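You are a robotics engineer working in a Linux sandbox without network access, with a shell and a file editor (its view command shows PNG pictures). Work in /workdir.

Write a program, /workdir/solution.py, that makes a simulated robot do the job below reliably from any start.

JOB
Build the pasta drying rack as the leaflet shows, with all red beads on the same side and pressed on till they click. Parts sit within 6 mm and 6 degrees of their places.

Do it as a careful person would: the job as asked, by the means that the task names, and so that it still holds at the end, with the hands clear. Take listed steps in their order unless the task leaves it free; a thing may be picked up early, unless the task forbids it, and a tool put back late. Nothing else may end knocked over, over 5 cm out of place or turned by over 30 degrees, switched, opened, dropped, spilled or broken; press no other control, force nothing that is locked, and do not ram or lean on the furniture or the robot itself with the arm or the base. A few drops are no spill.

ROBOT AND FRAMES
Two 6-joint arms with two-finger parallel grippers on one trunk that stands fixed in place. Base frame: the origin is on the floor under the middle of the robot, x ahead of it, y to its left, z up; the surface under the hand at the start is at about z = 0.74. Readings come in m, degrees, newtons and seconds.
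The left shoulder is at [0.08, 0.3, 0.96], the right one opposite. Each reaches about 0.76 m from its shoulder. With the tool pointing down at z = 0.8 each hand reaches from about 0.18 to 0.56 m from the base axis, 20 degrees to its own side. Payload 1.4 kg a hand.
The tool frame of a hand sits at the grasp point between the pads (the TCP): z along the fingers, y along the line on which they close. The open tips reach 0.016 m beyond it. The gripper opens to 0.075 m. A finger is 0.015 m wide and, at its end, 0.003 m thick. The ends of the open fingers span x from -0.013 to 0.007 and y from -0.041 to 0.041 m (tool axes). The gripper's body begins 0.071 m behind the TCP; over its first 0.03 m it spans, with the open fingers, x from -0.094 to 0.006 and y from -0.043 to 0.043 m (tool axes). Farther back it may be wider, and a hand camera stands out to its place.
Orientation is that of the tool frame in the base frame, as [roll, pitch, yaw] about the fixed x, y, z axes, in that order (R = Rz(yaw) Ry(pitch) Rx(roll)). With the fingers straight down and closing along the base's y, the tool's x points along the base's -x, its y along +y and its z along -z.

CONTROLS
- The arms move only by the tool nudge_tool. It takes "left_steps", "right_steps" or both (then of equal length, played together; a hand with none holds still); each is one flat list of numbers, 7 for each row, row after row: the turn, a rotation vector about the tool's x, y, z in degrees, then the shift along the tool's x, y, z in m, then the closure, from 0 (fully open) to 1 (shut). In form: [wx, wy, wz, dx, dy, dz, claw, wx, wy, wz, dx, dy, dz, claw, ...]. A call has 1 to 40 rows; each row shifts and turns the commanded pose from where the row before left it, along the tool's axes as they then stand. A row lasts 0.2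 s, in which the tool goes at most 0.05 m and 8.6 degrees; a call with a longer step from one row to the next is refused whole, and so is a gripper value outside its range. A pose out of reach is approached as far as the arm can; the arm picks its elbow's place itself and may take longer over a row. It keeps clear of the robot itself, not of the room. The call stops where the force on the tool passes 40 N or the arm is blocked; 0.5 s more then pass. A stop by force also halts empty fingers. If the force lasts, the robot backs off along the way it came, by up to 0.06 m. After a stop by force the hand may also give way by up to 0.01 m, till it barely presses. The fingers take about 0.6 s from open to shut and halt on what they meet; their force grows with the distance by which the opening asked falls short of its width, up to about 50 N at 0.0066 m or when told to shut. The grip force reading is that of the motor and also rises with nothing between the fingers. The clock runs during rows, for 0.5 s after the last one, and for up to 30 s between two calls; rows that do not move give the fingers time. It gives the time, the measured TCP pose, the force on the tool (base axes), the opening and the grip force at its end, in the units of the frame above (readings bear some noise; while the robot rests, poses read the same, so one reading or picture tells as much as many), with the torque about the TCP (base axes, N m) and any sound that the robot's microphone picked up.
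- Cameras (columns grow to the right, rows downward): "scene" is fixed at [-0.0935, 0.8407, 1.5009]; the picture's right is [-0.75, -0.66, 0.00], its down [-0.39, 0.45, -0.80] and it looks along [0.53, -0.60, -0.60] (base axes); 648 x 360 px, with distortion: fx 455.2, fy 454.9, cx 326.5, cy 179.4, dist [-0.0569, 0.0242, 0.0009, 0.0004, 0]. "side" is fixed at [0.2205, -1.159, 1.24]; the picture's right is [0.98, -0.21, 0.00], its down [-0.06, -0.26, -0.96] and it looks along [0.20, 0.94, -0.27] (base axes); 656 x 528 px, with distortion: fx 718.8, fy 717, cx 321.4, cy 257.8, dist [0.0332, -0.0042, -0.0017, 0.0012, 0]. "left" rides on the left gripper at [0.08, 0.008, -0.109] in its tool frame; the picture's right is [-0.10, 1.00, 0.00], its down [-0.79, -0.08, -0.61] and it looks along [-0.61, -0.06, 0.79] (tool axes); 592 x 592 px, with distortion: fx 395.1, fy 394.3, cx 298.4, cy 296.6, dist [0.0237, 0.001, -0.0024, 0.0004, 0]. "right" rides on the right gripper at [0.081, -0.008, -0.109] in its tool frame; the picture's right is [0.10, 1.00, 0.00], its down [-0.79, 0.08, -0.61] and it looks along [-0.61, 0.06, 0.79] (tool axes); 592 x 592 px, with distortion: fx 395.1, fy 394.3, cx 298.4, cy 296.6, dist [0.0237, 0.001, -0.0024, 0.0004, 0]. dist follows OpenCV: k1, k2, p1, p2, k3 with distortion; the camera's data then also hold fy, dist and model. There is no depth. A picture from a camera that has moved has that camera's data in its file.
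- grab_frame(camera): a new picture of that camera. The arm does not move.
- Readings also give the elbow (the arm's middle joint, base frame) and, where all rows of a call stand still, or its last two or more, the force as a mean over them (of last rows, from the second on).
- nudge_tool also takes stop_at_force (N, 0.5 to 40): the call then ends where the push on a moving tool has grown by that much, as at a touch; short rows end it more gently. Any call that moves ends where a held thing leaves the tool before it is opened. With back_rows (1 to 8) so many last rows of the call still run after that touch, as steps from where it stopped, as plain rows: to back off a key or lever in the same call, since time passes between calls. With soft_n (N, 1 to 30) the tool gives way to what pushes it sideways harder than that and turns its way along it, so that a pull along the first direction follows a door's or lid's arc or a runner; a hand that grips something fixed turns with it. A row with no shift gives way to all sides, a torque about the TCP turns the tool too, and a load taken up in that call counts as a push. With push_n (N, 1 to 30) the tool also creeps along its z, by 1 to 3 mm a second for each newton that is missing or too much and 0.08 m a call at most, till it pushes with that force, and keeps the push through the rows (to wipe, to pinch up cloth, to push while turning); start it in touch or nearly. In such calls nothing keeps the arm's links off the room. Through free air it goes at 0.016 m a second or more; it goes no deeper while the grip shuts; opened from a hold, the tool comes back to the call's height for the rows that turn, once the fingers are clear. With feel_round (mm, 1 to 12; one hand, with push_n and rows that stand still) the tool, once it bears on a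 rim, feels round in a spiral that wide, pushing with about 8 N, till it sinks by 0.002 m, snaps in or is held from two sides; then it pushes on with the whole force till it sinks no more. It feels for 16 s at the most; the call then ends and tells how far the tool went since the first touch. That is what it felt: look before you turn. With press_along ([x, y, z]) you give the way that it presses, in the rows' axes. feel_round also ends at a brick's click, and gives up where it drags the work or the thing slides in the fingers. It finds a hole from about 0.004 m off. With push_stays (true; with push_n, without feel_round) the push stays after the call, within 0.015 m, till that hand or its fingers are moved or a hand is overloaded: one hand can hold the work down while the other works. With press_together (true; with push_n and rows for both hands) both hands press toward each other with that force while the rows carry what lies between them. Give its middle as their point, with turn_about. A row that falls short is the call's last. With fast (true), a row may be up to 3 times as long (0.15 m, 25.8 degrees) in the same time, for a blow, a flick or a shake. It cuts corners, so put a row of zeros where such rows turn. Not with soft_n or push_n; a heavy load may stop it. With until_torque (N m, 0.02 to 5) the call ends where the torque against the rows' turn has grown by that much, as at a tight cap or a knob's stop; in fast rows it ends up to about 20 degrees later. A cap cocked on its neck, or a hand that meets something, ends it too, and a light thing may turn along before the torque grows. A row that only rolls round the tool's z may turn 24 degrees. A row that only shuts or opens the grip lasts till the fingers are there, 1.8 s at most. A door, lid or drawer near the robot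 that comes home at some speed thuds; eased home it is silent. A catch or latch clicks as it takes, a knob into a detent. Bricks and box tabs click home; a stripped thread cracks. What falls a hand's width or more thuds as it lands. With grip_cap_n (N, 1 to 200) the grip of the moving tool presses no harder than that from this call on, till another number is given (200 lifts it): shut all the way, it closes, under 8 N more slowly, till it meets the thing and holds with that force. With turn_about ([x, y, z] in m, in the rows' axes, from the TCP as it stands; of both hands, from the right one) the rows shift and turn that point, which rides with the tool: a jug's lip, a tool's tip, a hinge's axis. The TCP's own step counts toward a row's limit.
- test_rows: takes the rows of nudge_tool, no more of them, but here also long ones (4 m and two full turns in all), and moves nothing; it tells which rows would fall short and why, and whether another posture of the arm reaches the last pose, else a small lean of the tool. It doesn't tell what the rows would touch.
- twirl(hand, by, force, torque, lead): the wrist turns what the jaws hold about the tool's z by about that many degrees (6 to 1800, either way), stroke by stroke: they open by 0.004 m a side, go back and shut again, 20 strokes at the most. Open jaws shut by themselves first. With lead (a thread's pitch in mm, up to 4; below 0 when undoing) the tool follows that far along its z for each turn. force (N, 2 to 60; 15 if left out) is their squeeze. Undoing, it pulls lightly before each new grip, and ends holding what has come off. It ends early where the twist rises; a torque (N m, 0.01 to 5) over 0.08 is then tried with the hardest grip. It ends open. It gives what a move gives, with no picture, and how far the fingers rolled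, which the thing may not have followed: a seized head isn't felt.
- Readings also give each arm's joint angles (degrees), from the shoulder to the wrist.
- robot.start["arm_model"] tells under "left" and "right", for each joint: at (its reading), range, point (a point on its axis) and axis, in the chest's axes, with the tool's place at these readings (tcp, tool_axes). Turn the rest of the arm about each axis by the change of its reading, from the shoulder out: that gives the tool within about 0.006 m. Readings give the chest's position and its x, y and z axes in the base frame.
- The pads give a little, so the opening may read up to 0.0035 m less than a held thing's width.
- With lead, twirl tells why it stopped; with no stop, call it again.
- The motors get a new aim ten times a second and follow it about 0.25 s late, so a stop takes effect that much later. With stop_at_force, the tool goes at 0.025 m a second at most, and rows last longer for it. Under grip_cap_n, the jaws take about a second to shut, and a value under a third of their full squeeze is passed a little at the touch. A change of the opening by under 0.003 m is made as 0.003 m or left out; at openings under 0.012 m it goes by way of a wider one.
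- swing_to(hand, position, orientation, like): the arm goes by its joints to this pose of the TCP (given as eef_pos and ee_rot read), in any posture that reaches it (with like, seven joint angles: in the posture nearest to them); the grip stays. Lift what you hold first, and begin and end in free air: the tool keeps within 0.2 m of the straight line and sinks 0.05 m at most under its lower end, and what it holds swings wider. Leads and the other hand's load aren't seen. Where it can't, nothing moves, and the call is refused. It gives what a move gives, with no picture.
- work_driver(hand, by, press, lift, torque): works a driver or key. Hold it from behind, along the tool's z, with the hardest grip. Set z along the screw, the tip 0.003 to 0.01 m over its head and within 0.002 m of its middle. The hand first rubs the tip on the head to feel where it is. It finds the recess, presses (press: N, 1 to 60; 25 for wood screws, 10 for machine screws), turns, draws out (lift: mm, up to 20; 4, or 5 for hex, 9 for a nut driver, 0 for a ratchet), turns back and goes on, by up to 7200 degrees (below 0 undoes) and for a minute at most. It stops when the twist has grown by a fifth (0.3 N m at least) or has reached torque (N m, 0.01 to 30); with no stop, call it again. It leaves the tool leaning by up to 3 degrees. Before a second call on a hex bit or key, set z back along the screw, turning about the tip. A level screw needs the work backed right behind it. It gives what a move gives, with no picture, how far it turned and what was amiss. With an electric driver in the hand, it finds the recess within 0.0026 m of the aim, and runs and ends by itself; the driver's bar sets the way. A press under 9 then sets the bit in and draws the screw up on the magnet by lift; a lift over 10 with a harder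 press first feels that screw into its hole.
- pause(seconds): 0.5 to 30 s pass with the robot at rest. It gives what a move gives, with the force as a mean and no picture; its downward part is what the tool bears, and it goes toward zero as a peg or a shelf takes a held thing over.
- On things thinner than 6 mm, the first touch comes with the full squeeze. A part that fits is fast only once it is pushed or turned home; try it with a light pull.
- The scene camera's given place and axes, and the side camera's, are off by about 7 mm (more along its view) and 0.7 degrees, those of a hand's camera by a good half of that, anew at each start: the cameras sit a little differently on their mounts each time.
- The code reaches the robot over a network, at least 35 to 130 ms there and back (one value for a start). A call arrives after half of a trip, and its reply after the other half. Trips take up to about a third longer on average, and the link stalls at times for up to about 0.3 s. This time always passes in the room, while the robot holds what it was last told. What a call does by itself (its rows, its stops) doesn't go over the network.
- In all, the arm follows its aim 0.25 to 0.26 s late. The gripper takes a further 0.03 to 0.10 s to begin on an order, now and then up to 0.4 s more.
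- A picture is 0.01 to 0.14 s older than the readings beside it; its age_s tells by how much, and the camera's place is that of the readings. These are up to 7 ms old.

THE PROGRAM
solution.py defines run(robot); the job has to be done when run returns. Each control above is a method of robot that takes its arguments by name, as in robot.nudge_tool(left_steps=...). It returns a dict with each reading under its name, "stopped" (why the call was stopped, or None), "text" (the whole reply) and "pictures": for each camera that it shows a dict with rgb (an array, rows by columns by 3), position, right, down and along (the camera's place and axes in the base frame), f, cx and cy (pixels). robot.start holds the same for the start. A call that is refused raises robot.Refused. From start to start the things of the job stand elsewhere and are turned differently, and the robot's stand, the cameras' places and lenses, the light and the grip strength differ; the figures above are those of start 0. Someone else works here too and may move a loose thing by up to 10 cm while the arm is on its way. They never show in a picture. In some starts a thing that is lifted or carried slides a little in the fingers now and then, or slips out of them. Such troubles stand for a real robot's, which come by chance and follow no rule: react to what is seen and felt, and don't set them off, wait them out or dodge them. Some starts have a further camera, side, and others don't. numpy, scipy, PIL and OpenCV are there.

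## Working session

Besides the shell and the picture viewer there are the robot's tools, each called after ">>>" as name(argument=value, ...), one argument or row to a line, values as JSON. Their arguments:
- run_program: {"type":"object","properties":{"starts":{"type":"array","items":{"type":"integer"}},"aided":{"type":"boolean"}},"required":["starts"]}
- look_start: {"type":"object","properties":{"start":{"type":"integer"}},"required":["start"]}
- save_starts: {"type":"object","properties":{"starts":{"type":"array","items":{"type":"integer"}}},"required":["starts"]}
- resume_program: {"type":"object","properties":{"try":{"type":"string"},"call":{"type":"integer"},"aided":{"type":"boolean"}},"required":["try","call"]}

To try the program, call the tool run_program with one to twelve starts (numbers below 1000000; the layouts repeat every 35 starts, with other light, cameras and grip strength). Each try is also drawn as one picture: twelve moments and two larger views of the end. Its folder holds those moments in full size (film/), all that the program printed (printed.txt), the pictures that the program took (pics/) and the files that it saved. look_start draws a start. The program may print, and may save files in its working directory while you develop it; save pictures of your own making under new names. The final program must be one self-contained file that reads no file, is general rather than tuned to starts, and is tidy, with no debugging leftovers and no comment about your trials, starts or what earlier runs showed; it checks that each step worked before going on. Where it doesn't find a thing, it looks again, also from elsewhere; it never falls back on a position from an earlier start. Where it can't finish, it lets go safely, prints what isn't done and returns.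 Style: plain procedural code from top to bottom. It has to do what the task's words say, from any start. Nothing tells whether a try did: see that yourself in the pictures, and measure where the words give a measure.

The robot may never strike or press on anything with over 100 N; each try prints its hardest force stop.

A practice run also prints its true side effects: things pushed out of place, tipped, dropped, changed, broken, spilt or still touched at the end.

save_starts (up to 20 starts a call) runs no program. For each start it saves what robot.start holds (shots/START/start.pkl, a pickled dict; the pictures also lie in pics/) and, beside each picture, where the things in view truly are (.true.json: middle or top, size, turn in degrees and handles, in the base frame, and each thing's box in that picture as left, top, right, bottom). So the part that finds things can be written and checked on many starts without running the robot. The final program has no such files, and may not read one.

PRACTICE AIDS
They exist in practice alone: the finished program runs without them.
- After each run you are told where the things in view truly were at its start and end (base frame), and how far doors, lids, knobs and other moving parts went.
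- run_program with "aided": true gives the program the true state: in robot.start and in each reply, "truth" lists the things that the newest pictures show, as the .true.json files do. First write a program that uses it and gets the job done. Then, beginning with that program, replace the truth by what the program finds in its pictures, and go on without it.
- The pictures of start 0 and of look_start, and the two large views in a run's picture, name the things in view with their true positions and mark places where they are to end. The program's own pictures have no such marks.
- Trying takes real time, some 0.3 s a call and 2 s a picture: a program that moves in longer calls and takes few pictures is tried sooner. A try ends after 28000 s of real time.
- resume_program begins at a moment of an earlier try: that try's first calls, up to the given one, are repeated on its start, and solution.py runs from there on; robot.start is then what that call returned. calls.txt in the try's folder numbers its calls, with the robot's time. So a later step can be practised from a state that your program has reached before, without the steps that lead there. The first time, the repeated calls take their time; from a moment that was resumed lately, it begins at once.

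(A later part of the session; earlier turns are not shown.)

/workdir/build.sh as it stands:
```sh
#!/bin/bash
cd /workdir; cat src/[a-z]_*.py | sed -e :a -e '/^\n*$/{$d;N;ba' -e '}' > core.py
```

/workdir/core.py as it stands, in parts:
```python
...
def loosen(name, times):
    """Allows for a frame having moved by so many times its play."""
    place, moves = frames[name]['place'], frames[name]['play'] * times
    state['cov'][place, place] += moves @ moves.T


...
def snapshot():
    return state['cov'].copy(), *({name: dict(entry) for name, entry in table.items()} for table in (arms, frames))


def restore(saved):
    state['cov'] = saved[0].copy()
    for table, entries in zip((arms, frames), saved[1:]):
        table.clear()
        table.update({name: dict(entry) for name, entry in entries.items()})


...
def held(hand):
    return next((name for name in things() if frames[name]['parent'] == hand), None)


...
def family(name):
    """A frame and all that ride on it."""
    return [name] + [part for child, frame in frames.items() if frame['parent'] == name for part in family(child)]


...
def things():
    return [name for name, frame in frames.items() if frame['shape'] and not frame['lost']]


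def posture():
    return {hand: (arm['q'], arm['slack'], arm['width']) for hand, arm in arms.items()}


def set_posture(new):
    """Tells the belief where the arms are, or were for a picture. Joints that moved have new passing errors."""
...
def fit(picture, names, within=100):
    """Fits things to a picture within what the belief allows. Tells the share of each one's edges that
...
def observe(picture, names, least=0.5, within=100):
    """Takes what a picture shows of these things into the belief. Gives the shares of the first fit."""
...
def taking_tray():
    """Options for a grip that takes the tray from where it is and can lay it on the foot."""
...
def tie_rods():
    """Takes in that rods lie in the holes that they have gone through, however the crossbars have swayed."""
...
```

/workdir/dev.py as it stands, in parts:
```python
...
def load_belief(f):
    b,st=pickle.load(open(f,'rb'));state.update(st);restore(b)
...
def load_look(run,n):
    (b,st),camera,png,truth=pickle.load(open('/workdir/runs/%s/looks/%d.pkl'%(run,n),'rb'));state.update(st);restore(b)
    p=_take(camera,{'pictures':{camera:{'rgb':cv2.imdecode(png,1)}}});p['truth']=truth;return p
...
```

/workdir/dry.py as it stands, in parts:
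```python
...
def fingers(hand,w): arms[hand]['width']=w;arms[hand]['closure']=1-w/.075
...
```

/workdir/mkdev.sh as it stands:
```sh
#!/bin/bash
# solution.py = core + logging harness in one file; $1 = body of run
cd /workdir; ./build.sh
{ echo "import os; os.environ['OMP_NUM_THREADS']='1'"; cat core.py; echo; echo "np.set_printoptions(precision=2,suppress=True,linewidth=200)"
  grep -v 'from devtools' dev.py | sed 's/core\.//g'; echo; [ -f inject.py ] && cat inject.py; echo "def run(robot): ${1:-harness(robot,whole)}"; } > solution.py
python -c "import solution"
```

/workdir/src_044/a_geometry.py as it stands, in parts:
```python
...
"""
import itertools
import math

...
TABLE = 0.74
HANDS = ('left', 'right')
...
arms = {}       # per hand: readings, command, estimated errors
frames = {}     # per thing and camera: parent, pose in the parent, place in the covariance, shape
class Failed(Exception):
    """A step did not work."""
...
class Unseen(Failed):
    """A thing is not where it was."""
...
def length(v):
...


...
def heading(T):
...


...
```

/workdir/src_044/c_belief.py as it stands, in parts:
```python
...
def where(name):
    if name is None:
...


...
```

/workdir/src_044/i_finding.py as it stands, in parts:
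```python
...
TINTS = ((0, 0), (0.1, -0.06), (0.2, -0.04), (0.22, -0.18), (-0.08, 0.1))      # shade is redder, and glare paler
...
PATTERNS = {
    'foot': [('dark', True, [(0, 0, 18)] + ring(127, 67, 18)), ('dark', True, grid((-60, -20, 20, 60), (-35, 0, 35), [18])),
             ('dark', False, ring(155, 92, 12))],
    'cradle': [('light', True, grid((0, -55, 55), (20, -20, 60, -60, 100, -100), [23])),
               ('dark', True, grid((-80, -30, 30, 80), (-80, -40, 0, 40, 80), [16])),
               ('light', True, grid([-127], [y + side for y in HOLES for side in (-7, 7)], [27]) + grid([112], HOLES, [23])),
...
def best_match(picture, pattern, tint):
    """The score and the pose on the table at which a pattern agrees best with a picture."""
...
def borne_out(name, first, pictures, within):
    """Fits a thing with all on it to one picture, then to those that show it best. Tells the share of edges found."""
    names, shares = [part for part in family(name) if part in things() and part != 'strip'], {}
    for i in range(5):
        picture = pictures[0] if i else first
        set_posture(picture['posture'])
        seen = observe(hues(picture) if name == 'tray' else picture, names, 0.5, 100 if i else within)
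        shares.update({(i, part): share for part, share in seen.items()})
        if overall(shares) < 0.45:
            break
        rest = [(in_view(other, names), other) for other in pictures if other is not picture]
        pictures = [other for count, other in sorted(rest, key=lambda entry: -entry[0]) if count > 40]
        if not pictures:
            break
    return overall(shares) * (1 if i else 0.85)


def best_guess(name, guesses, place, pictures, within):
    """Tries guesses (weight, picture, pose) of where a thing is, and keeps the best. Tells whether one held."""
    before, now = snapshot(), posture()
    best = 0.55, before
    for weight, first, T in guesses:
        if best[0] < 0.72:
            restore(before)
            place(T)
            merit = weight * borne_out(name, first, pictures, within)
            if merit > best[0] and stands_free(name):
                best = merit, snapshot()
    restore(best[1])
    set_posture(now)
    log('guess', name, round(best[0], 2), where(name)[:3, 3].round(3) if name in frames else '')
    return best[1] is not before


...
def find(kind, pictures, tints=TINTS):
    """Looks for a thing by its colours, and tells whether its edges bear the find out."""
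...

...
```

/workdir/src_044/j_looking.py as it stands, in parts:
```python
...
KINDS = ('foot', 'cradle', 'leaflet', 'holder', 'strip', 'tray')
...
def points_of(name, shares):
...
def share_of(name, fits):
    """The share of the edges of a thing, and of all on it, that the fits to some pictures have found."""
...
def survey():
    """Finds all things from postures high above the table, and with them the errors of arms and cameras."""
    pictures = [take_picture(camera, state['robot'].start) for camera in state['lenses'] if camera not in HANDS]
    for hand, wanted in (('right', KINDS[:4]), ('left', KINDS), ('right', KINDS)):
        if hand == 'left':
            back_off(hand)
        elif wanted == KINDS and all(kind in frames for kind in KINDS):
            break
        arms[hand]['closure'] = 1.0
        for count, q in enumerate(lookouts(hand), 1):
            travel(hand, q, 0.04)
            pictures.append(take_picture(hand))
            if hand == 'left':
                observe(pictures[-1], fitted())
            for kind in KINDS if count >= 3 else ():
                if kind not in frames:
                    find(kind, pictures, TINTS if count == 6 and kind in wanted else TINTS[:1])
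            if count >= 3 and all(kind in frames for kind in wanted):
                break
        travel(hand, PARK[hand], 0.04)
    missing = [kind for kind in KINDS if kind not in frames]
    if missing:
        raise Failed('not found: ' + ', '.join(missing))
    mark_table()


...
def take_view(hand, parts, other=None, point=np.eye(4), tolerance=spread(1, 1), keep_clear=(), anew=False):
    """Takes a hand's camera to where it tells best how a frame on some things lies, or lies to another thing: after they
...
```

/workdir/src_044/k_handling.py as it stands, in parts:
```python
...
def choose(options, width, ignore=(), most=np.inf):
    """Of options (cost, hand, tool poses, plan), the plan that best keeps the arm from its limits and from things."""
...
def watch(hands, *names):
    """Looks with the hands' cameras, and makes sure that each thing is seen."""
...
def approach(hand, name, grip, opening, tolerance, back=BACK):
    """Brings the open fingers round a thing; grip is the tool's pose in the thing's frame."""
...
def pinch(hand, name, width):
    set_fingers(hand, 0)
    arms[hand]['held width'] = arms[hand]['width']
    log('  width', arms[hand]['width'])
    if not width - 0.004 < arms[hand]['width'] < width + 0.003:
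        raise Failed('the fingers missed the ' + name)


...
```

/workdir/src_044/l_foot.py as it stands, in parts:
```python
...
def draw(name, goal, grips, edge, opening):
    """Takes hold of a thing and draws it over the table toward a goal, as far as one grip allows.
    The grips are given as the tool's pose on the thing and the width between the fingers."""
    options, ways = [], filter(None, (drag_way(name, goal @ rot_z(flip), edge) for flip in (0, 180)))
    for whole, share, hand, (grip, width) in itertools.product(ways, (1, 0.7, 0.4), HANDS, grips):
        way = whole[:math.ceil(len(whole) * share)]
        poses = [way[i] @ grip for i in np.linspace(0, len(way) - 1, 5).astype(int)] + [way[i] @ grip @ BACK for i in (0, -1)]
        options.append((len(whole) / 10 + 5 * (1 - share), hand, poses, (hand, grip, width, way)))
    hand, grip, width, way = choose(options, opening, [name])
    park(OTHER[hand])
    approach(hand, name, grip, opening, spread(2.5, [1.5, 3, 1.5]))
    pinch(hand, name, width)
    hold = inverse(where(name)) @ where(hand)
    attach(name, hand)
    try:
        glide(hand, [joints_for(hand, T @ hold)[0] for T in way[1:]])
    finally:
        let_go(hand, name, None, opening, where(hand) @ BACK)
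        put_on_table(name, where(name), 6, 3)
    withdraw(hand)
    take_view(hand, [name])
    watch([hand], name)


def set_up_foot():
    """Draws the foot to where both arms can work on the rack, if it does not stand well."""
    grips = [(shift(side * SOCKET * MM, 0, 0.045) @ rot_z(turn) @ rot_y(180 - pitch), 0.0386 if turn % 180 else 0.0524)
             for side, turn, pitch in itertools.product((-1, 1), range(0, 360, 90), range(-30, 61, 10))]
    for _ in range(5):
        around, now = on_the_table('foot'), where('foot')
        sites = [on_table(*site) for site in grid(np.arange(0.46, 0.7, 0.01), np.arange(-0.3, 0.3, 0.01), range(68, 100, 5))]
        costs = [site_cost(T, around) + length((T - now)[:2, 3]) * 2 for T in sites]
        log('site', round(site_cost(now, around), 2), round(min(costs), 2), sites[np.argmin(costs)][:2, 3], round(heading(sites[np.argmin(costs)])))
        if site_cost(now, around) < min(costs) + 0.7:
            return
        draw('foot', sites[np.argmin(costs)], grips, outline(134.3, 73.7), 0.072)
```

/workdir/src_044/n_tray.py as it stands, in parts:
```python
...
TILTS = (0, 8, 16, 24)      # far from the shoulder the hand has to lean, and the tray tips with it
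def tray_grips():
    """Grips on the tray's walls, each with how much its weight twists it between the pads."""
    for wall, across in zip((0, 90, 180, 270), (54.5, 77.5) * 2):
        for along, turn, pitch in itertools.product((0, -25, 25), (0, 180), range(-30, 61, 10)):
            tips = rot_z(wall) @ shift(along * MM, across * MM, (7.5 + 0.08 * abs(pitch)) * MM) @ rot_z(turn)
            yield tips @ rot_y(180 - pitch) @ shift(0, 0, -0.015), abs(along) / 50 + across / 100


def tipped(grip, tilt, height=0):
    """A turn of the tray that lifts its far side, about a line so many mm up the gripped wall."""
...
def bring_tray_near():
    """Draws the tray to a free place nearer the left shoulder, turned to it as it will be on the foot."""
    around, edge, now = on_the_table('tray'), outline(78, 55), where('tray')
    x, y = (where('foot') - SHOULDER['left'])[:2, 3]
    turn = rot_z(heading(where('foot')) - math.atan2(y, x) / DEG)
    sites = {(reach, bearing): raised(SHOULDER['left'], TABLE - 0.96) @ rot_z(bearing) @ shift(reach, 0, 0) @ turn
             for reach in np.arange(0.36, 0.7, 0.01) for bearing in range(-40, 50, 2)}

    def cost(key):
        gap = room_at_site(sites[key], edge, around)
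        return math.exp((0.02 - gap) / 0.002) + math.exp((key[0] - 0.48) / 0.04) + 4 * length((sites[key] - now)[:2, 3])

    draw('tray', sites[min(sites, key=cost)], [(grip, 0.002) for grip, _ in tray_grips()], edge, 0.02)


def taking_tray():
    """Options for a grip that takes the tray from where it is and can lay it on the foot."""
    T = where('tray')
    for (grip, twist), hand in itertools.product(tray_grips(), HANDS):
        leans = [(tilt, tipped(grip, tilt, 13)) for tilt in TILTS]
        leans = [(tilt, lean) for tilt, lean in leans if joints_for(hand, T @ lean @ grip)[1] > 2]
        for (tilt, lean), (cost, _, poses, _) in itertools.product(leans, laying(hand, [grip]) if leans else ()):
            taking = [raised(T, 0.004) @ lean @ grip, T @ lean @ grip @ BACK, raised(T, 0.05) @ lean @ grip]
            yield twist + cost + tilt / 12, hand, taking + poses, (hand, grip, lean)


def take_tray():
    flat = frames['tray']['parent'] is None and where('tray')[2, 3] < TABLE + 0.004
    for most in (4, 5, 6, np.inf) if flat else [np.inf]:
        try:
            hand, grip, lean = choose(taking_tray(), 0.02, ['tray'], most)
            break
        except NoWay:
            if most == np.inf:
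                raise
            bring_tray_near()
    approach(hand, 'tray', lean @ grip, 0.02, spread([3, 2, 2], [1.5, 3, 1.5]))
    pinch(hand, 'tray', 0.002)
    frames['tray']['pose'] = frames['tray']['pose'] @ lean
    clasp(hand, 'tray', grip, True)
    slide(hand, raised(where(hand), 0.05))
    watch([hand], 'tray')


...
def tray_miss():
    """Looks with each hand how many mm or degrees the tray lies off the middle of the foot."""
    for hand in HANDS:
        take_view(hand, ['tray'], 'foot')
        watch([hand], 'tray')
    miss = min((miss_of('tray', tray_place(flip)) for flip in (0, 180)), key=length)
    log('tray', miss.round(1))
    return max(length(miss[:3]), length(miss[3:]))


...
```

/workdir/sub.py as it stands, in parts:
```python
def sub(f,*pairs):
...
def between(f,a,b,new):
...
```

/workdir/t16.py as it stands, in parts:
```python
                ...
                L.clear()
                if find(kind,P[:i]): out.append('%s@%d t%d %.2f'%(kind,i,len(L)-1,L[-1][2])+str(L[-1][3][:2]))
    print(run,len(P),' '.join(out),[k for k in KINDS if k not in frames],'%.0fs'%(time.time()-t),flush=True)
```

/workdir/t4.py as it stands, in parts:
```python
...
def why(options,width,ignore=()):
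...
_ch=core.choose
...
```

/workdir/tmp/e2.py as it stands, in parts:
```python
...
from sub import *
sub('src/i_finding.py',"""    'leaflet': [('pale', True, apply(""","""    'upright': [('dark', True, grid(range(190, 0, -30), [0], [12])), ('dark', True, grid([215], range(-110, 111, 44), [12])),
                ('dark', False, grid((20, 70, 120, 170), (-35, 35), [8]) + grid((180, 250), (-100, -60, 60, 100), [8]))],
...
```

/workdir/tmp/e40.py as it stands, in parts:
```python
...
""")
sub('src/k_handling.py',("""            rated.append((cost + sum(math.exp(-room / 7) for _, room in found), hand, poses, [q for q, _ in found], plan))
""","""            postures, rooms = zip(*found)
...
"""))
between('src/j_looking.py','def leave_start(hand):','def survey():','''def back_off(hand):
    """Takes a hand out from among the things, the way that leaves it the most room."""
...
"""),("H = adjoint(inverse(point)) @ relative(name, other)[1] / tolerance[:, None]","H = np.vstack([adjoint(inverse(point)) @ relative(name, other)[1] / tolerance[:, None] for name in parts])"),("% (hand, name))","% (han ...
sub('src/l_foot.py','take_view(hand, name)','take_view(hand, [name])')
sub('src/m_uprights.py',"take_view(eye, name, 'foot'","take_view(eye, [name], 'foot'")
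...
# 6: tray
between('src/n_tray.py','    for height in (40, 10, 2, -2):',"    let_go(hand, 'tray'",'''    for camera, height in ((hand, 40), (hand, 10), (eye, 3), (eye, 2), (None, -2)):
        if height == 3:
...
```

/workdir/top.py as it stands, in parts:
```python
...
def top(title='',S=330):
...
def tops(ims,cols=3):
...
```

```bash
cd /workdir; cat src/f_vision.py
```

```text
# ---------------------------------------------------------------- fitting shapes to pictures

JITTER = spread(0.3, 0.07)      # errors that all things in one picture share, as a shift of the camera
SWELL = 0.4 * MM                # round things look thinner or thicker by about this much, as the light falls


def take_picture(camera, reply=None):
    rgb = (reply or state['robot'].grab_frame(camera=camera))['pictures'][camera]['rgb']
    return {'camera': camera + ' camera', 'lens': state['lenses'][camera], 'rgb': rgb, 'posture': posture(),
            'tones': np.sqrt(rgb.astype(np.float32) + 10) * 10}


def hues(picture):
    """The picture without its light and shade, for the shiny tray."""
    logs = np.log(picture['rgb'].astype(np.float32) + 10)
    return dict({key: picture[key] for key in ('camera', 'lens', 'rgb', 'posture')},
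                tones=cv2.GaussianBlur(logs - logs.mean(2, keepdims=True), (0, 0), 0.8) * 150)


def project(lens, points):
    depth = np.maximum(points[..., 2], 1e-3)
    x, y = (points[..., 0] / depth).clip(-1.5, 1.5), (points[..., 1] / depth).clip(-1.5, 1.5)
    k1, k2, p1, p2, k3 = lens['dist']
    r = x * x + y * y
    gain = 1 + r * (k1 + r * (k2 + r * k3))
    return np.stack([lens['f'] * (x * gain + 2 * p1 * x * y + p2 * (r + 2 * x * x)) + lens['cx'],
                     lens['fy'] * (y * gain + p1 * (r + 2 * y * y) + 2 * p2 * x * y) + lens['cy']], -1)


def in_picture(lens, pixels):
    return ((pixels > 4) & (pixels < np.array(lens['size']) - 5)).all(-1)


def hand_screens(T, width):
    fingers = [(T @ shift(0, side * width / 2, 0), part) for side in (-1, 1) for part in FINGERS[side]]
    return fingers + [(T, part) for part in HAND_BODY]


def robot_screens(hands=HANDS):
    """The parts of the robot that can hide things: solids with their poses, and balls."""
    placed = [entry for hand in hands for entry in hand_screens(where(hand), arms[hand]['width'])]
    placed += [(np.eye(4), part) for part in ROOM[1:]]
    balls = [link_balls(links(hand, true_joints(hand))) for hand in hands]
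    return placed, np.vstack([np.zeros((0, 4))] + balls)


def screens_of(names):
    return [(where(name), part) for name in names for part in solids(frames[name]['shape'])]


def behind_balls(points, eye, balls):
    rays, centres = points - eye, balls[:, :3] - eye
    share = (rays @ centres.T / (rays * rays).sum(1)[:, None]).clip(0, 1)
    return length(share[..., None] * rays[:, None] - centres) < balls[:, 3]


def hidden(points, eye, placed, balls=np.zeros((0, 4))):
    out = behind_balls(points, eye, balls).any(1)
    if not placed:
        return out
    bounds = np.array([np.r_[apply(T, part['middle']), length(part['half'])] for T, part in placed])
    for (T, part), near in zip(placed, behind_balls(points, eye, bounds).T):
        near &= ~out
        if near.any():
            normals = part['planes'][:, :3] @ T[:3, :3].T
            height = (points[near] - T[:3, 3]) @ normals.T + part['planes'][:, 3] + 3e-4
            rise = (eye - points[near]) @ normals.T
            share = -height / np.where(abs(rise) < 1e-9, 1e-9, rise)
            out[near] = np.where(rise < 0, share, 0).max(1).clip(0) < np.where(rise >= 0, share, 1).min(1).clip(None, 1)
    return out


def edge_points(shape, T, lens, gap=4):
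    """Points on the outline and creases of a shape at T in the camera, and the edges' directions there."""
    edges, eye = np.vstack([part['edges'] for part in shape]), inverse(T)[:3, 3]
    first, second = (((eye - edges[:, :3]) * edges[:, i:i + 3]).sum(1) > 0 for i in (6, 9))
    edges = edges[(first != second) | (first & (edges[:, 12] > 0))]
    if not len(edges):
        return np.zeros((0, 3)), np.zeros((0, 3))
    along, ray = edges[:, 3:6] - edges[:, :3], (edges[:, :3] + edges[:, 3:6]) / 2 - eye
    ends = np.cumsum(np.r_[0, length(np.cross(along, ray)) / (ray * ray).sum(1) * lens['f']])
    marks = np.interp(np.arange(0.1, ends[-1], max(gap, ends[-1] / 700)), ends, np.arange(len(ends)))
    index = marks.astype(int)
    return edges[index, :3] + (marks - index)[:, None] * along[index], unit(along[index])


def edge_pixels(lens, T, points, directions):
    """Pixels of edge points, the edges' normals there, and how the pixels move with the thing's twist and swell."""
    pixels = project(lens, apply(T, points))
    slopes = np.stack([(project(lens, apply(T, points + step * 1e-5)) - pixels) / 1e-5 for step in np.eye(3)], -1)
    tangents = unit(np.einsum('nak,nk->na', slopes, directions))
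    swelling = slopes @ unit(points * [0, 1, 1])[..., None]
    return pixels, tangents[:, ::-1] * [-1, 1], np.concatenate([slopes, np.cross(points[:, None], slopes), swelling], 2)


def swell_of(name):
    return SWELL * frames[name]['shape'][0]['round']


def visible_edges(picture, poses, rest, balls):
    """For things at poses in the camera: their edge points that nothing hides."""
    camera, out = where(picture['camera']), {}
    placed = rest + [(camera @ T, part) for name, T in poses.items() for part in solids(frames[name]['shape'])]
    for name, T in poses.items():
        points, directions = edge_points(frames[name]['shape'], T, picture['lens'])
        seen = in_picture(picture['lens'], project(picture['lens'], apply(T, points)))
        seen[seen] = ~hidden(apply(camera @ T, points[seen]), camera[:3, 3], placed, balls)
        if name in RODS:        # the edge of a rod does not show against another rod
            others = screens_of(rod for rod in RODS if rod != name and rod in things())
            seen[seen] = ~hidden(apply(camera, apply(T, points[seen]) * 3), camera[:3, 3], others)
        if seen.sum() >= 8:
            out[name] = points[seen], directions[seen]
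    return out


def nearest_edges(picture, pixels, normals, reach):
    """How far along each normal the likeliest edge lies, and how strong it is."""
    if 'sharp' not in picture:
        picture['sharp'] = cv2.GaussianBlur(picture['tones'], (0, 0), 0.7)
    steps, profile = np.arange(-reach - 1, reach + 1.01, 0.5), 0
    for aside in (-1.5, 0, 1.5):
        at = ((pixels + aside * normals[:, ::-1] * [-1, 1])[:, None] + steps[:, None] * normals[:, None]).astype(np.float32)
        profile = profile + cv2.remap(picture['sharp'], at, None, cv2.INTER_LINEAR, borderMode=cv2.BORDER_REPLICATE) / 3
    slope = length(profile[:, 2:] - profile[:, :-2])
    before, here, after, steps = slope[:, :-2], slope[:, 1:-1], slope[:, 2:], steps[2:-2]
    score = np.where((here >= before) & (here > after) & (here > 2), np.sqrt(here) * np.exp(-(steps / reach) ** 2), 0)
    best = np.arange(len(pixels)), score.argmax(1)
    a, b, c = before[best], here[best], after[best]
    return steps[best[1]] + 0.25 * (a - c) / np.minimum(a - 2 * b + c, -1e-6), np.where(score[best] > 0, b, 0)


def edge_maps(picture, blur):
    """At half size, for eight directions of the normal: how much of an edge there is near each pixel."""
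    if blur not in picture:
        if blur == 0:
            soft = cv2.GaussianBlur(picture['tones'], (0, 0), 1.2)
            x, y = (cv2.Sobel(soft, cv2.CV_32F, i, 1 - i, scale=0.125) for i in (1, 0))
            xx, xy, yy = (cv2.resize(cv2.transform(v, np.ones((1, 3))), None, fx=0.5, fy=0.5, interpolation=cv2.INTER_AREA)
                          for v in (x * x, x * y, y * y))
            across = [np.sqrt(abs(xx * math.cos(a) ** 2 + xy * math.sin(2 * a) + yy * math.sin(a) ** 2))
                      for a in np.arange(8) * math.pi / 8]
            picture[0] = np.array([across[i] - across[i - 4] - 0.3 for i in range(8)]).clip(0, 3) / 3
        else:
            picture[blur] = np.array([cv2.GaussianBlur(layer, (0, 0), blur / 2) for layer in edge_maps(picture, 0)])
    return picture[blur]


def rough_fit(picture, pixels, normals, slopes, within):
    """Searches the unknowns (each of deviation 1) for the place where most edges agree, coarse to fine."""
    telling = length(np.einsum('na,nam->nm', normals, slopes)).clip(0.3, 10)
    keep = state['random'].choice(len(pixels), 260, p=telling / telling.sum())
    pixels, normals, slopes = pixels[keep], normals[keep], slopes[keep]
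    sizes, axes = np.linalg.eigh(np.einsum('nam,nak->mk', slopes, slopes) / len(pixels))
    sizes, slopes = np.sqrt(sizes.clip(1e-6)), (slopes @ axes).astype(np.float32)
    layer = np.round(np.arctan2(normals[:, 1], normals[:, 0]) * 8 / math.pi).astype(int) % 8
    best, searched = np.zeros((1, len(sizes))), np.zeros(len(sizes), bool)
    for blur in (6, 3, 3, 1.5, 1.5):
        if blur < min(sizes.max(), within):
            wanted = sizes > blur / 2
            reach = np.where(searched, np.minimum(1, blur * 1.2 / sizes), np.minimum(1.3, within / sizes)) * wanted
            tries = np.repeat(best, (1500 if searched.any() else 4000) // len(best), 0)
            tries = np.vstack([best, tries + state['random'].normal(size=tries.shape) * reach]).astype(np.float32)
            maps = edge_maps(picture, blur)
            x, y = (((pixels[:, i] + 0.5 + tries @ slopes[:, i].T) / 2).astype(int).clip(0, maps.shape[2 - i] - 1) for i in (0, 1))
            score = maps[layer, y, x].mean(1) * (1 - 0.006 * (tries ** 2).sum(1))
            best, searched = tries[np.argsort(-score)[:20]], searched | wanted
    return axes @ best[0]


def fit(picture, names, within=100):
    """Fits things to a picture within what the belief allows. Tells the share of each one's edges that
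    are found, and gives the step of the unknowns and the loss of covariance that the fit stands for."""
    names = [name for name in names if not frames[name]['lost']]
    if not names:
        return {}, None, None
    links_to = [relative(name, picture['camera']) for name in names]
    H = np.vstack([np.eye(7, 6) @ J for _, J in links_to])
    jitter = np.vstack([np.eye(7, 6) @ adjoint(inverse(T)) for T, _ in links_to]) * JITTER
    swells = np.outer([swell_of(name) for name in names], np.eye(7)[6]).ravel()
    sizes, axes = np.linalg.eigh(H @ state['cov'] @ H.T + jitter @ jitter.T + np.diag(swells ** 2))
    sizes = np.sqrt(sizes.clip(1e-12))
    moves = dict(zip(names, (axes * sizes).reshape(len(names), 7, -1)))
    robot, balls = robot_screens()
    rest = robot + screens_of(name for name in things() if name not in names)
    found = np.zeros(len(sizes))
    for reach in (0, 5, 3, 2, 1.5, 1.5):
        poses = {name: T @ from_twist(moves[name][:6] @ found) for name, (T, _) in zip(names, links_to)}
        if reach in (0, 5, 2):
            edges = visible_edges(picture, poses, rest, balls)
        if not edges:
            return {}, None, None
        parts = [edge_pixels(picture['lens'], poses[name], *edges[name]) for name in edges]
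        pixels = np.vstack([part[0] + part[2][..., 6] * (moves[name][6] @ found) for part, name in zip(parts, edges)])
        normals = np.vstack([part[1] for part in parts])
        slopes = np.vstack([part[2] @ moves[name] for part, name in zip(parts, edges)])
        owner = np.repeat(np.arange(len(parts)), [len(part[0]) for part in parts])
        if reach == 0:
            found = rough_fit(picture, pixels, normals, slopes, within)
            continue
        offset, strength = nearest_edges(picture, pixels, normals, reach)
        slopes, step = np.einsum('na,nam->nm', normals, slopes), np.zeros(len(found))
        trust = (np.minimum(strength, 8) / 8) ** 2 / (0.6 ** 2 * np.maximum(1, np.bincount(owner) / 20))[owner]
        for width in (reach / 2, reach / 3, reach / 4, reach / 4):
            weight = trust / (1 + ((offset - slopes @ step) / width) ** 2)
            information = slopes.T @ (slopes * weight[:, None]) + np.eye(len(found))
            step = np.linalg.solve(information, slopes.T @ (weight * offset) - found)
        found = found + step
    agrees = (abs(offset - slopes @ step) < 0.7) & (strength > 0)
    shares = {name: (agrees[owner == i].mean(), (owner == i).sum()) for i, name in enumerate(edges)}
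    gain = state['cov'] @ H.T @ (axes / sizes)
    return shares, gain @ found, gain @ (np.eye(len(found)) - np.linalg.inv(information)) @ gain.T


def overall(shares):
    return sum(share * count for share, count in shares.values()) / (sum(count for _, count in shares.values()) + 5)


def observe(picture, names, least=0.5, within=100):
    """Takes what a picture shows of these things into the belief. Gives the shares of the first fit."""
    shares, step, loss = fit(picture, names, within)
    good = [name for name, (share, _) in shares.items() if share >= least]
    if overall(shares) < least - 0.1:
        return {name: (0, count) for name, (_, count) in shares.items()}
    if good and len(good) < len(shares):
        shares.update(observe(picture, good, least, within))
    elif good:
        correct(step)
        state['cov'] = state['cov'] - loss
    return shares
```

```bash
cd /workdir; python v2.py 044.131:116 044.131:118 044.131:126 044.135:164 044.135:166 044.135:171; python - <<'E'
import cv2,os
print(os.listdir('/workdir/runs/044_start131/looks')[:5])
E
cp tmp/m.png tmp/m1.png
```

```text
['138.pkl', '52.pkl', '2.pkl', '20.pkl', '39.pkl']
```

View /workdir/tmp/m1.png

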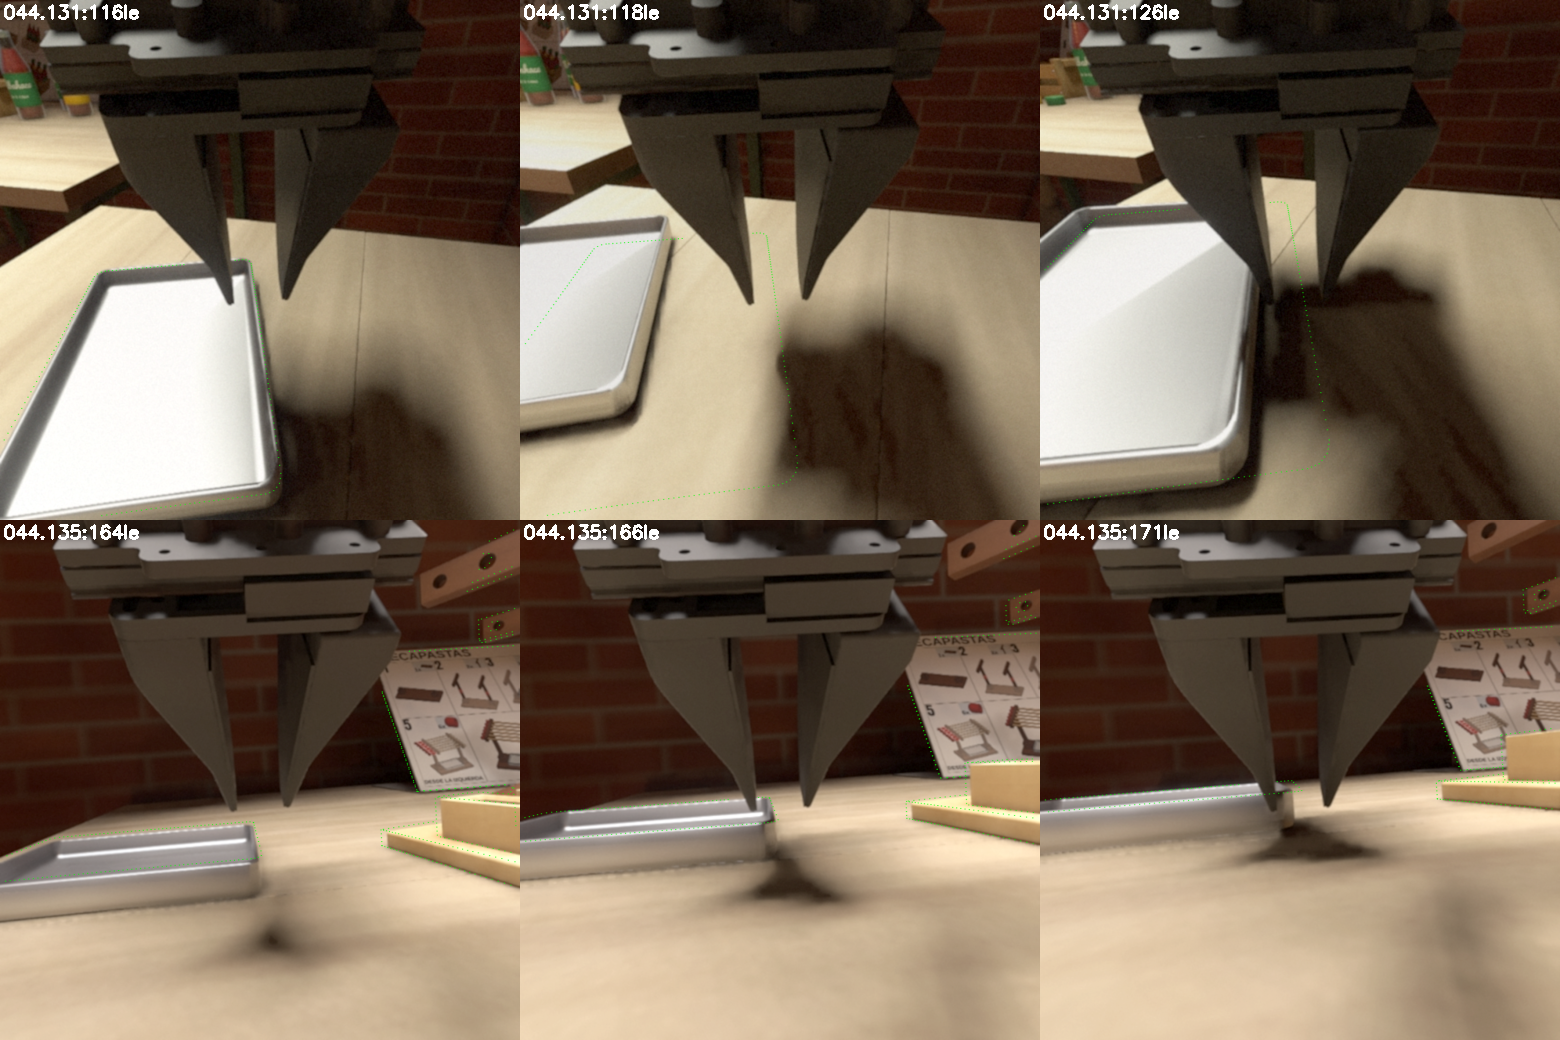

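```bash
cd /workdir; grep -n "class \|def loosen\|def set_play" -A8 src/c_belief.py src/a_geometry.py src/b_arms.py | grep -v '^--' | cut -d- -f3- | head -70; cat dev.py | head -90; for f in runs/0{40,44}_*/out.txt; do sed -n '/STEP 4 /,/STEP 5 /p' $f | grep width | awk '{printf $3" "}'; done; cat > tmp/a.py <<'E'
import sys;sys.path.insert(0,'/workdir')
import t4
from top import *
load_belief('044_start46/ck_145.pkl')
tops([top(46,450)],1)
print(where('tray')[:3,3],heading(where('tray')),frames['tray']['parent'])
t4.STOP=False;t4.N=5
t4.why(taking_tray(),0.02,['tray'])
print(core.log)
core.log=print
t4._ch(taking_tray(),0.02,['tray'])
E
python tmp/a.py
```

```text
src/c_belief.py:25:def set_play(name, deviations, about=np.eye(4)):
    """Tells how a frame may move in its parent, in the axes of a frame given in its own."""
    frames[name]['play'] = adjoint(about) * deviations


src/c_belief.py:30:def loosen(name, times):
    """Allows for a frame having moved by so many times its play."""
    place, moves = frames[name]['place'], frames[name]['play'] * times
    state['cov'][place, place] += moves @ moves.T


def linearised(name):
    """The pose of a frame or hand in the base frame, and its twist as a function of the unknowns."""
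    if name is None or name in HANDS:
src/a_geometry.py:26:class Failed(Exception):
    """A step did not work."""


src/a_geometry.py:30:class NoWay(Failed):
    """An arm cannot get to a place; nothing has moved."""


src/a_geometry.py:34:class Unseen(Failed):
    """A thing is not where it was."""

    def __init__(self, name):
        super().__init__('the %s is not seen where it should be' % name)
        self.name = name


# ---------------------------------------------------------------- geometry
"""Development harness: logs, checkpoints."""
import os,sys,time,pickle,traceback,shutil
os.environ['OMP_NUM_THREADS']='1'
from devtools import *
cv2.setNumThreads(1)
class Wrap:
    def __init__(s,robot,n): s.r=robot;s.n=n;s.start=robot.start;s.Refused=robot.Refused;s.truth=robot.start.get('truth');s.rows=[]
    def __getattr__(s,k):
        f=getattr(s.r,k)
        def call(**a):
            s.n+=1;r=f(**a)
            if r.get('truth'): s.truth=r['truth']
            s.rows.append((s.n,k,{x:y for x,y in r.items() if x not in('pictures','truth','arm_model')},{h:arms[h]['command'].copy() for h in HANDS}))
            t=[l for l in r['text'].split('\n') if not l.startswith(('time','left_','right_','chest','left joints','right joints')) and l.strip() and k!='grab_frame']
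            if t: log('   >>',' | '.join(t)[:300])
            return r
        return call
OUT=None
def log(*a):
    if OUT: print(state['robot'].n if 'robot' in state else '',*a,file=OUT,flush=True)
    else: print(*a)
core.log=log
def belief():
    return snapshot(),{k:v for k,v in state.items() if k not in('robot','reply','cov')}
def checkpoint(tag=''):
    n=state['robot'].n;pickle.dump(belief(),open('ck_%d.pkl'%n,'wb'));log('CK',tag,'t=%.0f'%state['reply']['time'],'cpu=%.0f'%time.process_time())
core.checkpoint=checkpoint
def load_belief(f):
    b,st=pickle.load(open(f,'rb'));state.update(st);restore(b)
_take=core.take_picture;_follow=core.follow
def take(camera,reply=None):
    p=_take(camera,reply)
    if OUT:
        os.makedirs('looks',exist_ok=True);n=state['robot'].n
        pickle.dump((belief(),camera,cv2.imencode('.png',p['rgb'])[1],state['robot'].truth),open('looks/%d.pkl'%n,'wb'))
    return p
core.take_picture=take
def follow_(pictures,names,watched):
    b={n:frames[n]['pose'] for n in watched}
    seen=_follow(pictures,names,watched)
    if watched and OUT:
        S=[]
        for picture in pictures:
            sh=fit(picture,[m for m in names if lineage(m)[0] in watched],1)[0];S.append({n:(overall(x),sum(c for _,c in x.values())) for n in watched for x in [{m:sh[m] for m in family(n) if m in sh}]})
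        log('  look',''.join(p['camera'][0] for p in pictures),' '.join('%s:%s d%.1f/%.1f'%(n.replace(' ',''),','.join('%.2f/%d'%sh[n] for sh in S),length((inverse(b[n])@frames[n]['pose'])[:3,3])/MM,length(twist_of(inverse(b[n])@frames[n]['pose'])[3:])/DEG) for n in watched))
    return seen
core.follow=follow_
def load_look(run,n):
    (b,st),camera,png,truth=pickle.load(open('/workdir/runs/%s/looks/%d.pkl'%(run,n),'rb'));state.update(st);restore(b)
    p=_take(camera,{'pictures':{camera:{'rgb':cv2.imdecode(png,1)}}});p['truth']=truth;return p
def sync():
    for h in HANDS:
        T=arms[h]['command'];take_readings(state['robot'].swing_to(hand=h,position=T[:3,3].tolist(),orientation=Rotation.from_matrix(T[:3,:3]).as_euler('xyz',degrees=True).tolist()))
def harness(robot,job,resume=None,do_sync=False):
    global OUT
    OUT=open('out.txt','w');n=int(resume.split('_')[-1][:-4]) if resume else 0
    w=Wrap(robot,n)
    if resume: load_belief('/workdir/runs/'+resume);state.update(robot=w,reply=robot.start);log('replay dq',*[(read_joints(robot.start,h)-arms[h]['q']).round(2) for h in HANDS]);(sync() if do_sync else take_readings(robot.start))
    else: begin(w)
    try: job()
    except Failed as e: log('FAILED',e,[f.name for f in traceback.extract_tb(e.__traceback__)][2:]);checkpoint('failed');core.give_up()
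    except Exception: log(traceback.format_exc())
    checkpoint('end');pickle.dump(w.rows,open('rows.pkl','wb'))
def truth_now(camera='scene'):
    return state['robot'].grab_frame(camera=camera).get('truth')
def whole(first=0,last=99):
    for i,s in enumerate(core.steps()):
        if first<=i<=last:
            log('STEP',i,s[1].__name__,*s[2:]);core.attempt(*s[1:]);checkpoint('step %d'%i)
0.0025 0.0024 0.0024 0.0024 0.0024 0.0024 0.0024 0.0022 0.0023 0.0022 0.0023 0.0023 0.0023 0.0023 0.0022 0.0024 0.0024 0.0024 0.0024 0.0 0.0022 0.0022 0.0025 0.0023 0.0022 0.0024 Traceback (most recent call last):
  File "/workdir/tmp/a.py", line 4, in <module>
    load_belief('044_start46/ck_145.pkl')
    ~~~~~~~~~~~^^^^^^^^^^^^^^^^^^^^^^^^^^
  File "/workdir/dev.py", line 29, in load_belief
    b,st=pickle.load(open(f,'rb'));state.update(st);restore(b)
                     ~~~~^^^^^^^^
FileNotFoundError: [Errno 2] No such file or directory: '044_start46/ck_145.pkl'
```

```bash
cd /workdir; sed -i "s#'044_start46#'runs/044_start46#" tmp/a.py; python tmp/a.py; grep guess runs/044_start46/out.txt
```

```text
[0.58 0.82 0.74] -178.4089309218191 None
 options 128
  gap -0.007 at 3 ball -251 room 7 [  0.  36. 119. -18. -18. -16.] [0.52 0.23 0.78] [ 0.64 -0.31 -0.7 ]
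  gap -0.007 at 3 ball -251 room 20 [  0.  36. 119. -18. -18. -16.] [0.52 0.23 0.78] [ 0.64 -0.31 -0.7 ]
  gap -0.011 at 3 ball -11 room 10 [ -1.  36. 129. -38. -14. -20.] [0.52 0.23 0.78] [ 0.77 -0.26 -0.59]
  gap -0.011 at 3 ball -11 room 10 [ -1.  36. 129. -38. -14. -20.] [0.52 0.23 0.78] [ 0.77 -0.26 -0.59]
  gap -0.011 at 3 ball -11 room 10 [ -1.  36. 129. -38. -14. -20.] [0.52 0.23 0.78] [ 0.77 -0.26 -0.59]
<function <lambda> at 0x7f90d597a520>
choose inf 128
6 guess foot 0.76 [0.52 0.14 0.74]
6 guess cradle 0.85 [ 0.52 -0.18  0.74]
6 guess leaflet 0.55 
6 guess holder 0.74 [0.54 0.45 0.74]
6 guess strip 0.92 [0.37 0.21 0.74]
6 guess tray 0.58 [0.58 0.82 0.74]
8 guess leaflet 0.77 [0.7  0.14 0.74]Traceback (most recent call last):
  File "/workdir/tmp/a.py", line 11, in <module>
    t4._ch(taking_tray(),0.02,['tray'])
    ~~~~~~^^^^^^^^^^^^^^^^^^^^^^^^^^^^^
  File "/workdir/core.py", line 1394, in choose
    raise NoWay('no arm can do it from there')
core.NoWay: no arm can do it from there
```

```bash
cd /workdir; python - <<'E'
from sub import *
sub('src/k_handling.py',"""    if not width - 0.004 < arms[hand]['width'] < width + 0.003:
        raise Failed('the fingers missed the ' + name)""","""    if not max(width - 0.004, 0.001) < arms[hand]['width'] < width + 0.003:
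        raise Unseen(name)""")
sub('src/j_looking.py',"""            restore(before)
            for entry in loosened + [(name, times)]:
                loosen(*entry)
            tie_rods()
            trial = [observe(pictures[i], names) for i in np.argsort([-points_of(name, shares) for shares in first])]
            if share_of(name, trial) > max(0.5, share_of(name, fits) + 0.13 + 0.02 * times):""","""            restore(before)
            for entry in loosened + [(name, times)]:
                loosen(*entry)
            tie_rods()
            was = where(name)
            trial = [observe(pictures[i], names) for i in np.argsort([-points_of(name, shares) for shares in first])]
            needed = 0.5 + min(0.22, 5 * length((where(name) - was)[:3, 3]))
            if share_of(name, trial) > max(needed, share_of(name, fits) + 0.13 + 0.02 * times):""")
sub('src/i_finding.py',"""Tells the share of edges found.\"\"\"
    names, shares = [part for part in family(name) if part in things() and part != 'strip'], {}""","""Tells the share of edges found.
    One picture alone counts for little.\"\"\"
    names, shares = [part for part in family(name) if part in things() and part != 'strip'], {}""")
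sub('src/i_finding.py',"(1 if i else 0.85)","(1 if i else 0.6)")
sub('src/l_foot.py',"""    The grips are given as the tool's pose on the thing and the width between the fingers.\"\"\"""","""    The grips are given as the tool's pose on the thing, the width between the fingers and a cost.\"\"\"""")
sub('src/l_foot.py',"for whole, share, hand, (grip, width) in","for whole, share, hand, (grip, width, cost) in")
sub('src/l_foot.py',"options.append((len(whole) / 10 + 5 * (1 - share),","options.append((cost + len(whole) / 10 + 5 * (1 - share),")
sub('src/l_foot.py',"0.0386 if turn % 180 else 0.0524)","0.0386 if turn % 180 else 0.0524, 0)")
sub('src/n_tray.py',"""    \"\"\"Grips on the tray's walls, each with how much its weight twists it between the pads.\"\"\"""","""    \"\"\"Grips on the tray's walls. They cost more if its weight twists it between the pads, or the camera is near its plane.\"\"\"""")
sub('src/n_tray.py',"range(-30, 61, 10)):\n            tips","range(-30, 41, 10)):\n            tips")
sub('src/n_tray.py',"abs(along) / 50 + across / 100","abs(along) / 50 + across / 100 + max(0, pitch - 25) / 8")
sub('src/n_tray.py',"""    draw('tray', sites[min(sites, key=cost)], [(grip, 0.002) for grip, _ in tray_grips()], edge, 0.02)
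""","""    grips = [(tipped(grip, tilt, 13) @ grip, 0.002, extra + tilt / 12) for grip, extra in tray_grips() for tilt in TILTS]
    draw('tray', sites[min(sites, key=cost)], grips, edge, 0.02)
""")
between('src/n_tray.py',"def take_tray():","    approach(hand, 'tray', lean","""def tray_plan():
    \"\"\"Chooses how to take the tray. While all ways are awkward, it draws the tray nearer.\"\"\"
    for most in (4, 5, 6) if frames['tray']['parent'] is None and where('tray')[2, 3] < TABLE + 0.004 else ():
        try:
            return choose(taking_tray(), 0.02, ['tray'], most)
        except NoWay:
            with contextlib.suppress(NoWay):
                bring_tray_near()
    return choose(taking_tray(), 0.02, ['tray'])


def take_tray():
    if frames['tray']['parent'] != 'foot':
        take_view('left', ['tray'])
        watch(['left'], 'tray')
    hand, grip, lean = tray_plan()
""")
sub('src/n_tray.py',"for (grip, twist), hand in","for (grip, extra), hand in")
sub('src/n_tray.py',"yield twist + cost","yield extra + cost")
sub('src/n_tray.py',"""        take_view(hand, ['tray'], 'foot')
        watch([hand], 'tray')
""","""        take_view(hand, ['tray'], 'foot')
    watch(HANDS, 'tray')
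""")
sub('src/n_tray.py',"Looks with each hand how","Looks with both hands how")
sub('src/a_geometry.py',"import itertools\n","import contextlib\nimport itertools\n")
sub('t16.py',"find(kind,P[:i])","find(kind,P[:i],TINTS[:1])")
E
./build.sh; head -24 src/a_geometry.py; (timeout 550 python t4.py FUT 30 31 10 11 8 2>&1 | tail -20) & (timeout 550 python t16.py 044_start46 044_start131 044_start135 044_start52 044_start103 044_start121 044_start124 044_start60 044_start64 044_start67 2>&1 | tail -20); wait
```

```text
"""Builds the pasta drying rack: foot, uprights, tray, rods, beads.

A Kalman filter holds the poses of all things together with the errors of the arms and cameras.
It is fed by fitting the edges of the things' shapes to pictures. Lengths are in m, joint angles in
degrees, poses are 4 x 4 matrices, and twists are (shift, turn in rad).
"""
import contextlib
import itertools
import math

import cv2
import numpy as np
from scipy.spatial import ConvexHull
from scipy.spatial.transform import Rotation

MM = 0.001
DEG = math.pi / 180
TABLE = 0.74
HANDS = ('left', 'right')
OTHER = {'left': 'right', 'right': 'left'}

state = {}      # robot, last reply, covariance, random numbers
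arms = {}       # per hand: readings, command, estimated errors
frames = {}     # per thing and camera: parent, pose in the parent, place in the covariance, shape
044_start46 8 foot@4 t0 0.77[0.52 0.14] cradle@4 t0 0.85[ 0.52 -0.18] leaflet@4 t0 0.76[0.7  0.13] holder@4 t0 0.58[0.54 0.44] strip@4 t0 0.91[0.37 0.21] ['tray'] 8s
044_start131 10 foot@4 t0 0.68[0.54 0.06] cradle@4 t0 0.82[ 0.56 -0.29] holder@4 t0 0.55[0.56 0.3 ] strip@4 t0 0.92[0.36 0.06] tray@4 t0 0.83[0.46 0.52] ['leaflet'] 9s
044_start135 7 foot@4 t0 0.74[ 0.51 -0.19] cradle@4 t0 0.72[ 0.27 -0.47] leaflet@4 t0 0.86[ 0.55 -0.43] holder@4 t0 0.84[0.57 0.03] strip@4 t0 0.91[ 0.31 -0.12] tray@4 t0 0.61[0.77 0.16] [] 4s
044_start52 7 foot@4 t0 0.74[ 0.52 -0.08] cradle@4 t0 0.85[ 0.56 -0.39] leaflet@4 t0 0.95[ 0.73 -0.1 ] holder@4 t0 0.83[0.57 0.18] strip@4 t0 0.97[0.35 0.01] tray@6 t0 0.66[0.46 0.42] [] 5s
044_start103 7 foot@4 t0 0.71[0.5  0.06] cradle@4 t0 0.89[ 0.51 -0.28] holder@4 t0 0.83[0.57 0.29] strip@4 t0 0.91[0.36 0.18] tray@7 t0 0.78[0.51 0.49] ['leaflet'] 9s
044_start121 10 foot@4 t0 0.75[ 0.6  -0.06] cradle@4 t0 0.68[ 0.56 -0.37] holder@4 t0 0.69[0.53 0.22] strip@4 t0 0.85[ 0.4  -0.05] tray@9 t0 0.87[0.51 0.44] ['leaflet'] 13s
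044_start124 7 foot@4 t0 0.68[ 0.59 -0.01] cradle@4 t0 0.84[ 0.6 -0.3] leaflet@4 t0 0.95[0.78 0.01] holder@4 t0 0.76[0.57 0.33] strip@4 t0 0.91[0.36 0.07] tray@6 t0 0.68[0.52 0.51] [] 5s
044_start60 10 foot@4 t0 0.61[0.52 0.06] cradle@4 t0 0.80[ 0.44 -0.3 ] holder@4 t0 0.65[0.43 0.29] strip@4 t0 0.90[0.34 0.04] tray@4 t0 0.55[0.52 0.76] leaflet@5 t0 0.77[0.68 0.04] [] 6s
044_start64 7 foot@4 t0 0.74[0.57 0.13] cradle@4 t0 0.87[ 0.51 -0.15] leaflet@4 t0 0.97[0.76 0.05] holder@4 t0 0.85[0.62 0.38] strip@4 t0 0.93[0.4  0.25] tray@7 t0 0.73[0.61 0.61] [] 6s
044_start67 7 foot@4 t0 0.67[0.52 0.03] cradle@4 t0 0.88[ 0.48 -0.27] leaflet@4 t0 0.98[0.7  0.07] holder@4 t0 0.83[0.55 0.27] strip@4 t0 0.94[0.34 0.05] tray@6 t0 0.61[0.64 0.44] [] 6s
8 (0.65 0.03 93) F1 U2 U0 T2.3/1.7[16] 29s
10 (0.56 0.12 88) F1 U0 U0 T4.0/4.7/0.7/0.1[0] 18s
11 (0.58 0.14 93) F1 U0 U0 T0.7/0.2[0] 20s
30 (0.53 -0.21 77) F3 U7 U1 T4.0/12.6/5.0/9.4/6.0/4.8/5.1/3.3[24] 22s
31 (0.63 -0.01 87) F1 U2 U0 T4.0/7.0/2.3/1.7[16] 30s
```

```bash
cd /workdir; grep -h "guess leaflet" runs/044_start{131,103,121}/out.txt; python - <<'E'
from sub import *
sub('src/i_finding.py',"""and keeps the best. Tells whether one held.\"\"\"
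    before, now = snapshot(), posture()
    best = 0.55, before""","""and keeps the best. Tells whether one held.
    While there are few pictures, a guess has to fit better.\"\"\"
    before, now = snapshot(), posture()
    best = max(0.55, 0.76 - 0.025 * len(pictures)), before""")
sub('src/j_looking.py',"""            for kind in KINDS if count >= 3 else ():
                if kind not in frames:
                    find(kind, pictures, TINTS if count == 6 and kind in wanted else TINTS[:1])""","""            for kind in wanted if count >= 3 else ():
                if kind not in frames:
                    find(kind, pictures, TINTS if count == 6 else TINTS[:1])""")
E
./build.sh; cat > tmp/a.py <<'E'
import sys;sys.path.insert(0,'/workdir')
from dev import *
import glob
for run in ('044_start131','044_start103','044_start121'):
    end=[int(l.split()[0]) for l in open(f'runs/{run}/out.txt') if 'CK' in l][0]
    ns=sorted(n for n in (int(f.split('/')[-1][:-4]) for f in glob.glob(f'runs/{run}/looks/*.pkl')) if n<=end)
    P=[load_look(run,n) for n in ns];load_belief(f'runs/{run}/ck_{end}.pkl')
    out=[]
    for p in P:
        set_posture(p['posture']);s=fit(p,['leaflet'])[0].get('leaflet',(0,0))
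        out.append('%s %.2f/%d c%.2f'%(p['camera'][:2],*s,best_match(p,PATTERNS['leaflet'],(0,0))[0]))
    print(run,*out,sep=' | ')
E
python tmp/a.py
```

```text
6 guess leaflet 0.55 
8 guess leaflet 0.55 
10 guess leaflet 0.55 
12 guess leaflet 0.55 
12 guess leaflet 0.55 
12 guess leaflet 0.85 [0.73 0.04 0.74]
6 guess leaflet 0.56 [ 0.76 -0.03  0.74]
6 guess leaflet 0.55 
8 guess leaflet 0.55 
10 guess leaflet 0.55 
12 guess leaflet 0.55 
12 guess leaflet 0.86 [ 0.81 -0.06  0.74]
044_start131 | si 0.91/137 c0.45 | ri 1.00/100 c0.26 | ri 0.95/180 c0.39 | ri 1.00/33 c0.44 | ri 1.00/142 c0.26 | ri 1.00/60 c0.46 | ri 0.97/105 c0.41 | le 0.84/136 c0.24 | le 0.99/130 c0.33 | le 0.99/82 c0.36
044_start103 | si 0.62/120 c0.41 | ri 0.85/89 c0.37 | ri 0.74/193 c0.40 | ri 0.90/20 c0.38 | le 0.65/115 c0.32 | le 0.56/129 c0.44 | le 0.95/63 c0.40
044_start121 | si 0.80/181 c0.43 | ri 1.00/71 c0.26 | ri 0.87/201 c0.36 | ri 0.00/0 c0.37 | ri 0.89/165 c0.30 | ri 1.00/49 c0.41 | ri 0.90/114 c0.35 | le 0.80/95 c0.31 | le 0.97/144 c0.33 | le 1.00/56 c0.37
```

```bash
cd /workdir; ./mkdev.sh "harness(robot,lambda:whole(4,4),'044_start135/ck_159.pkl')"
```

```text
(no output)
```

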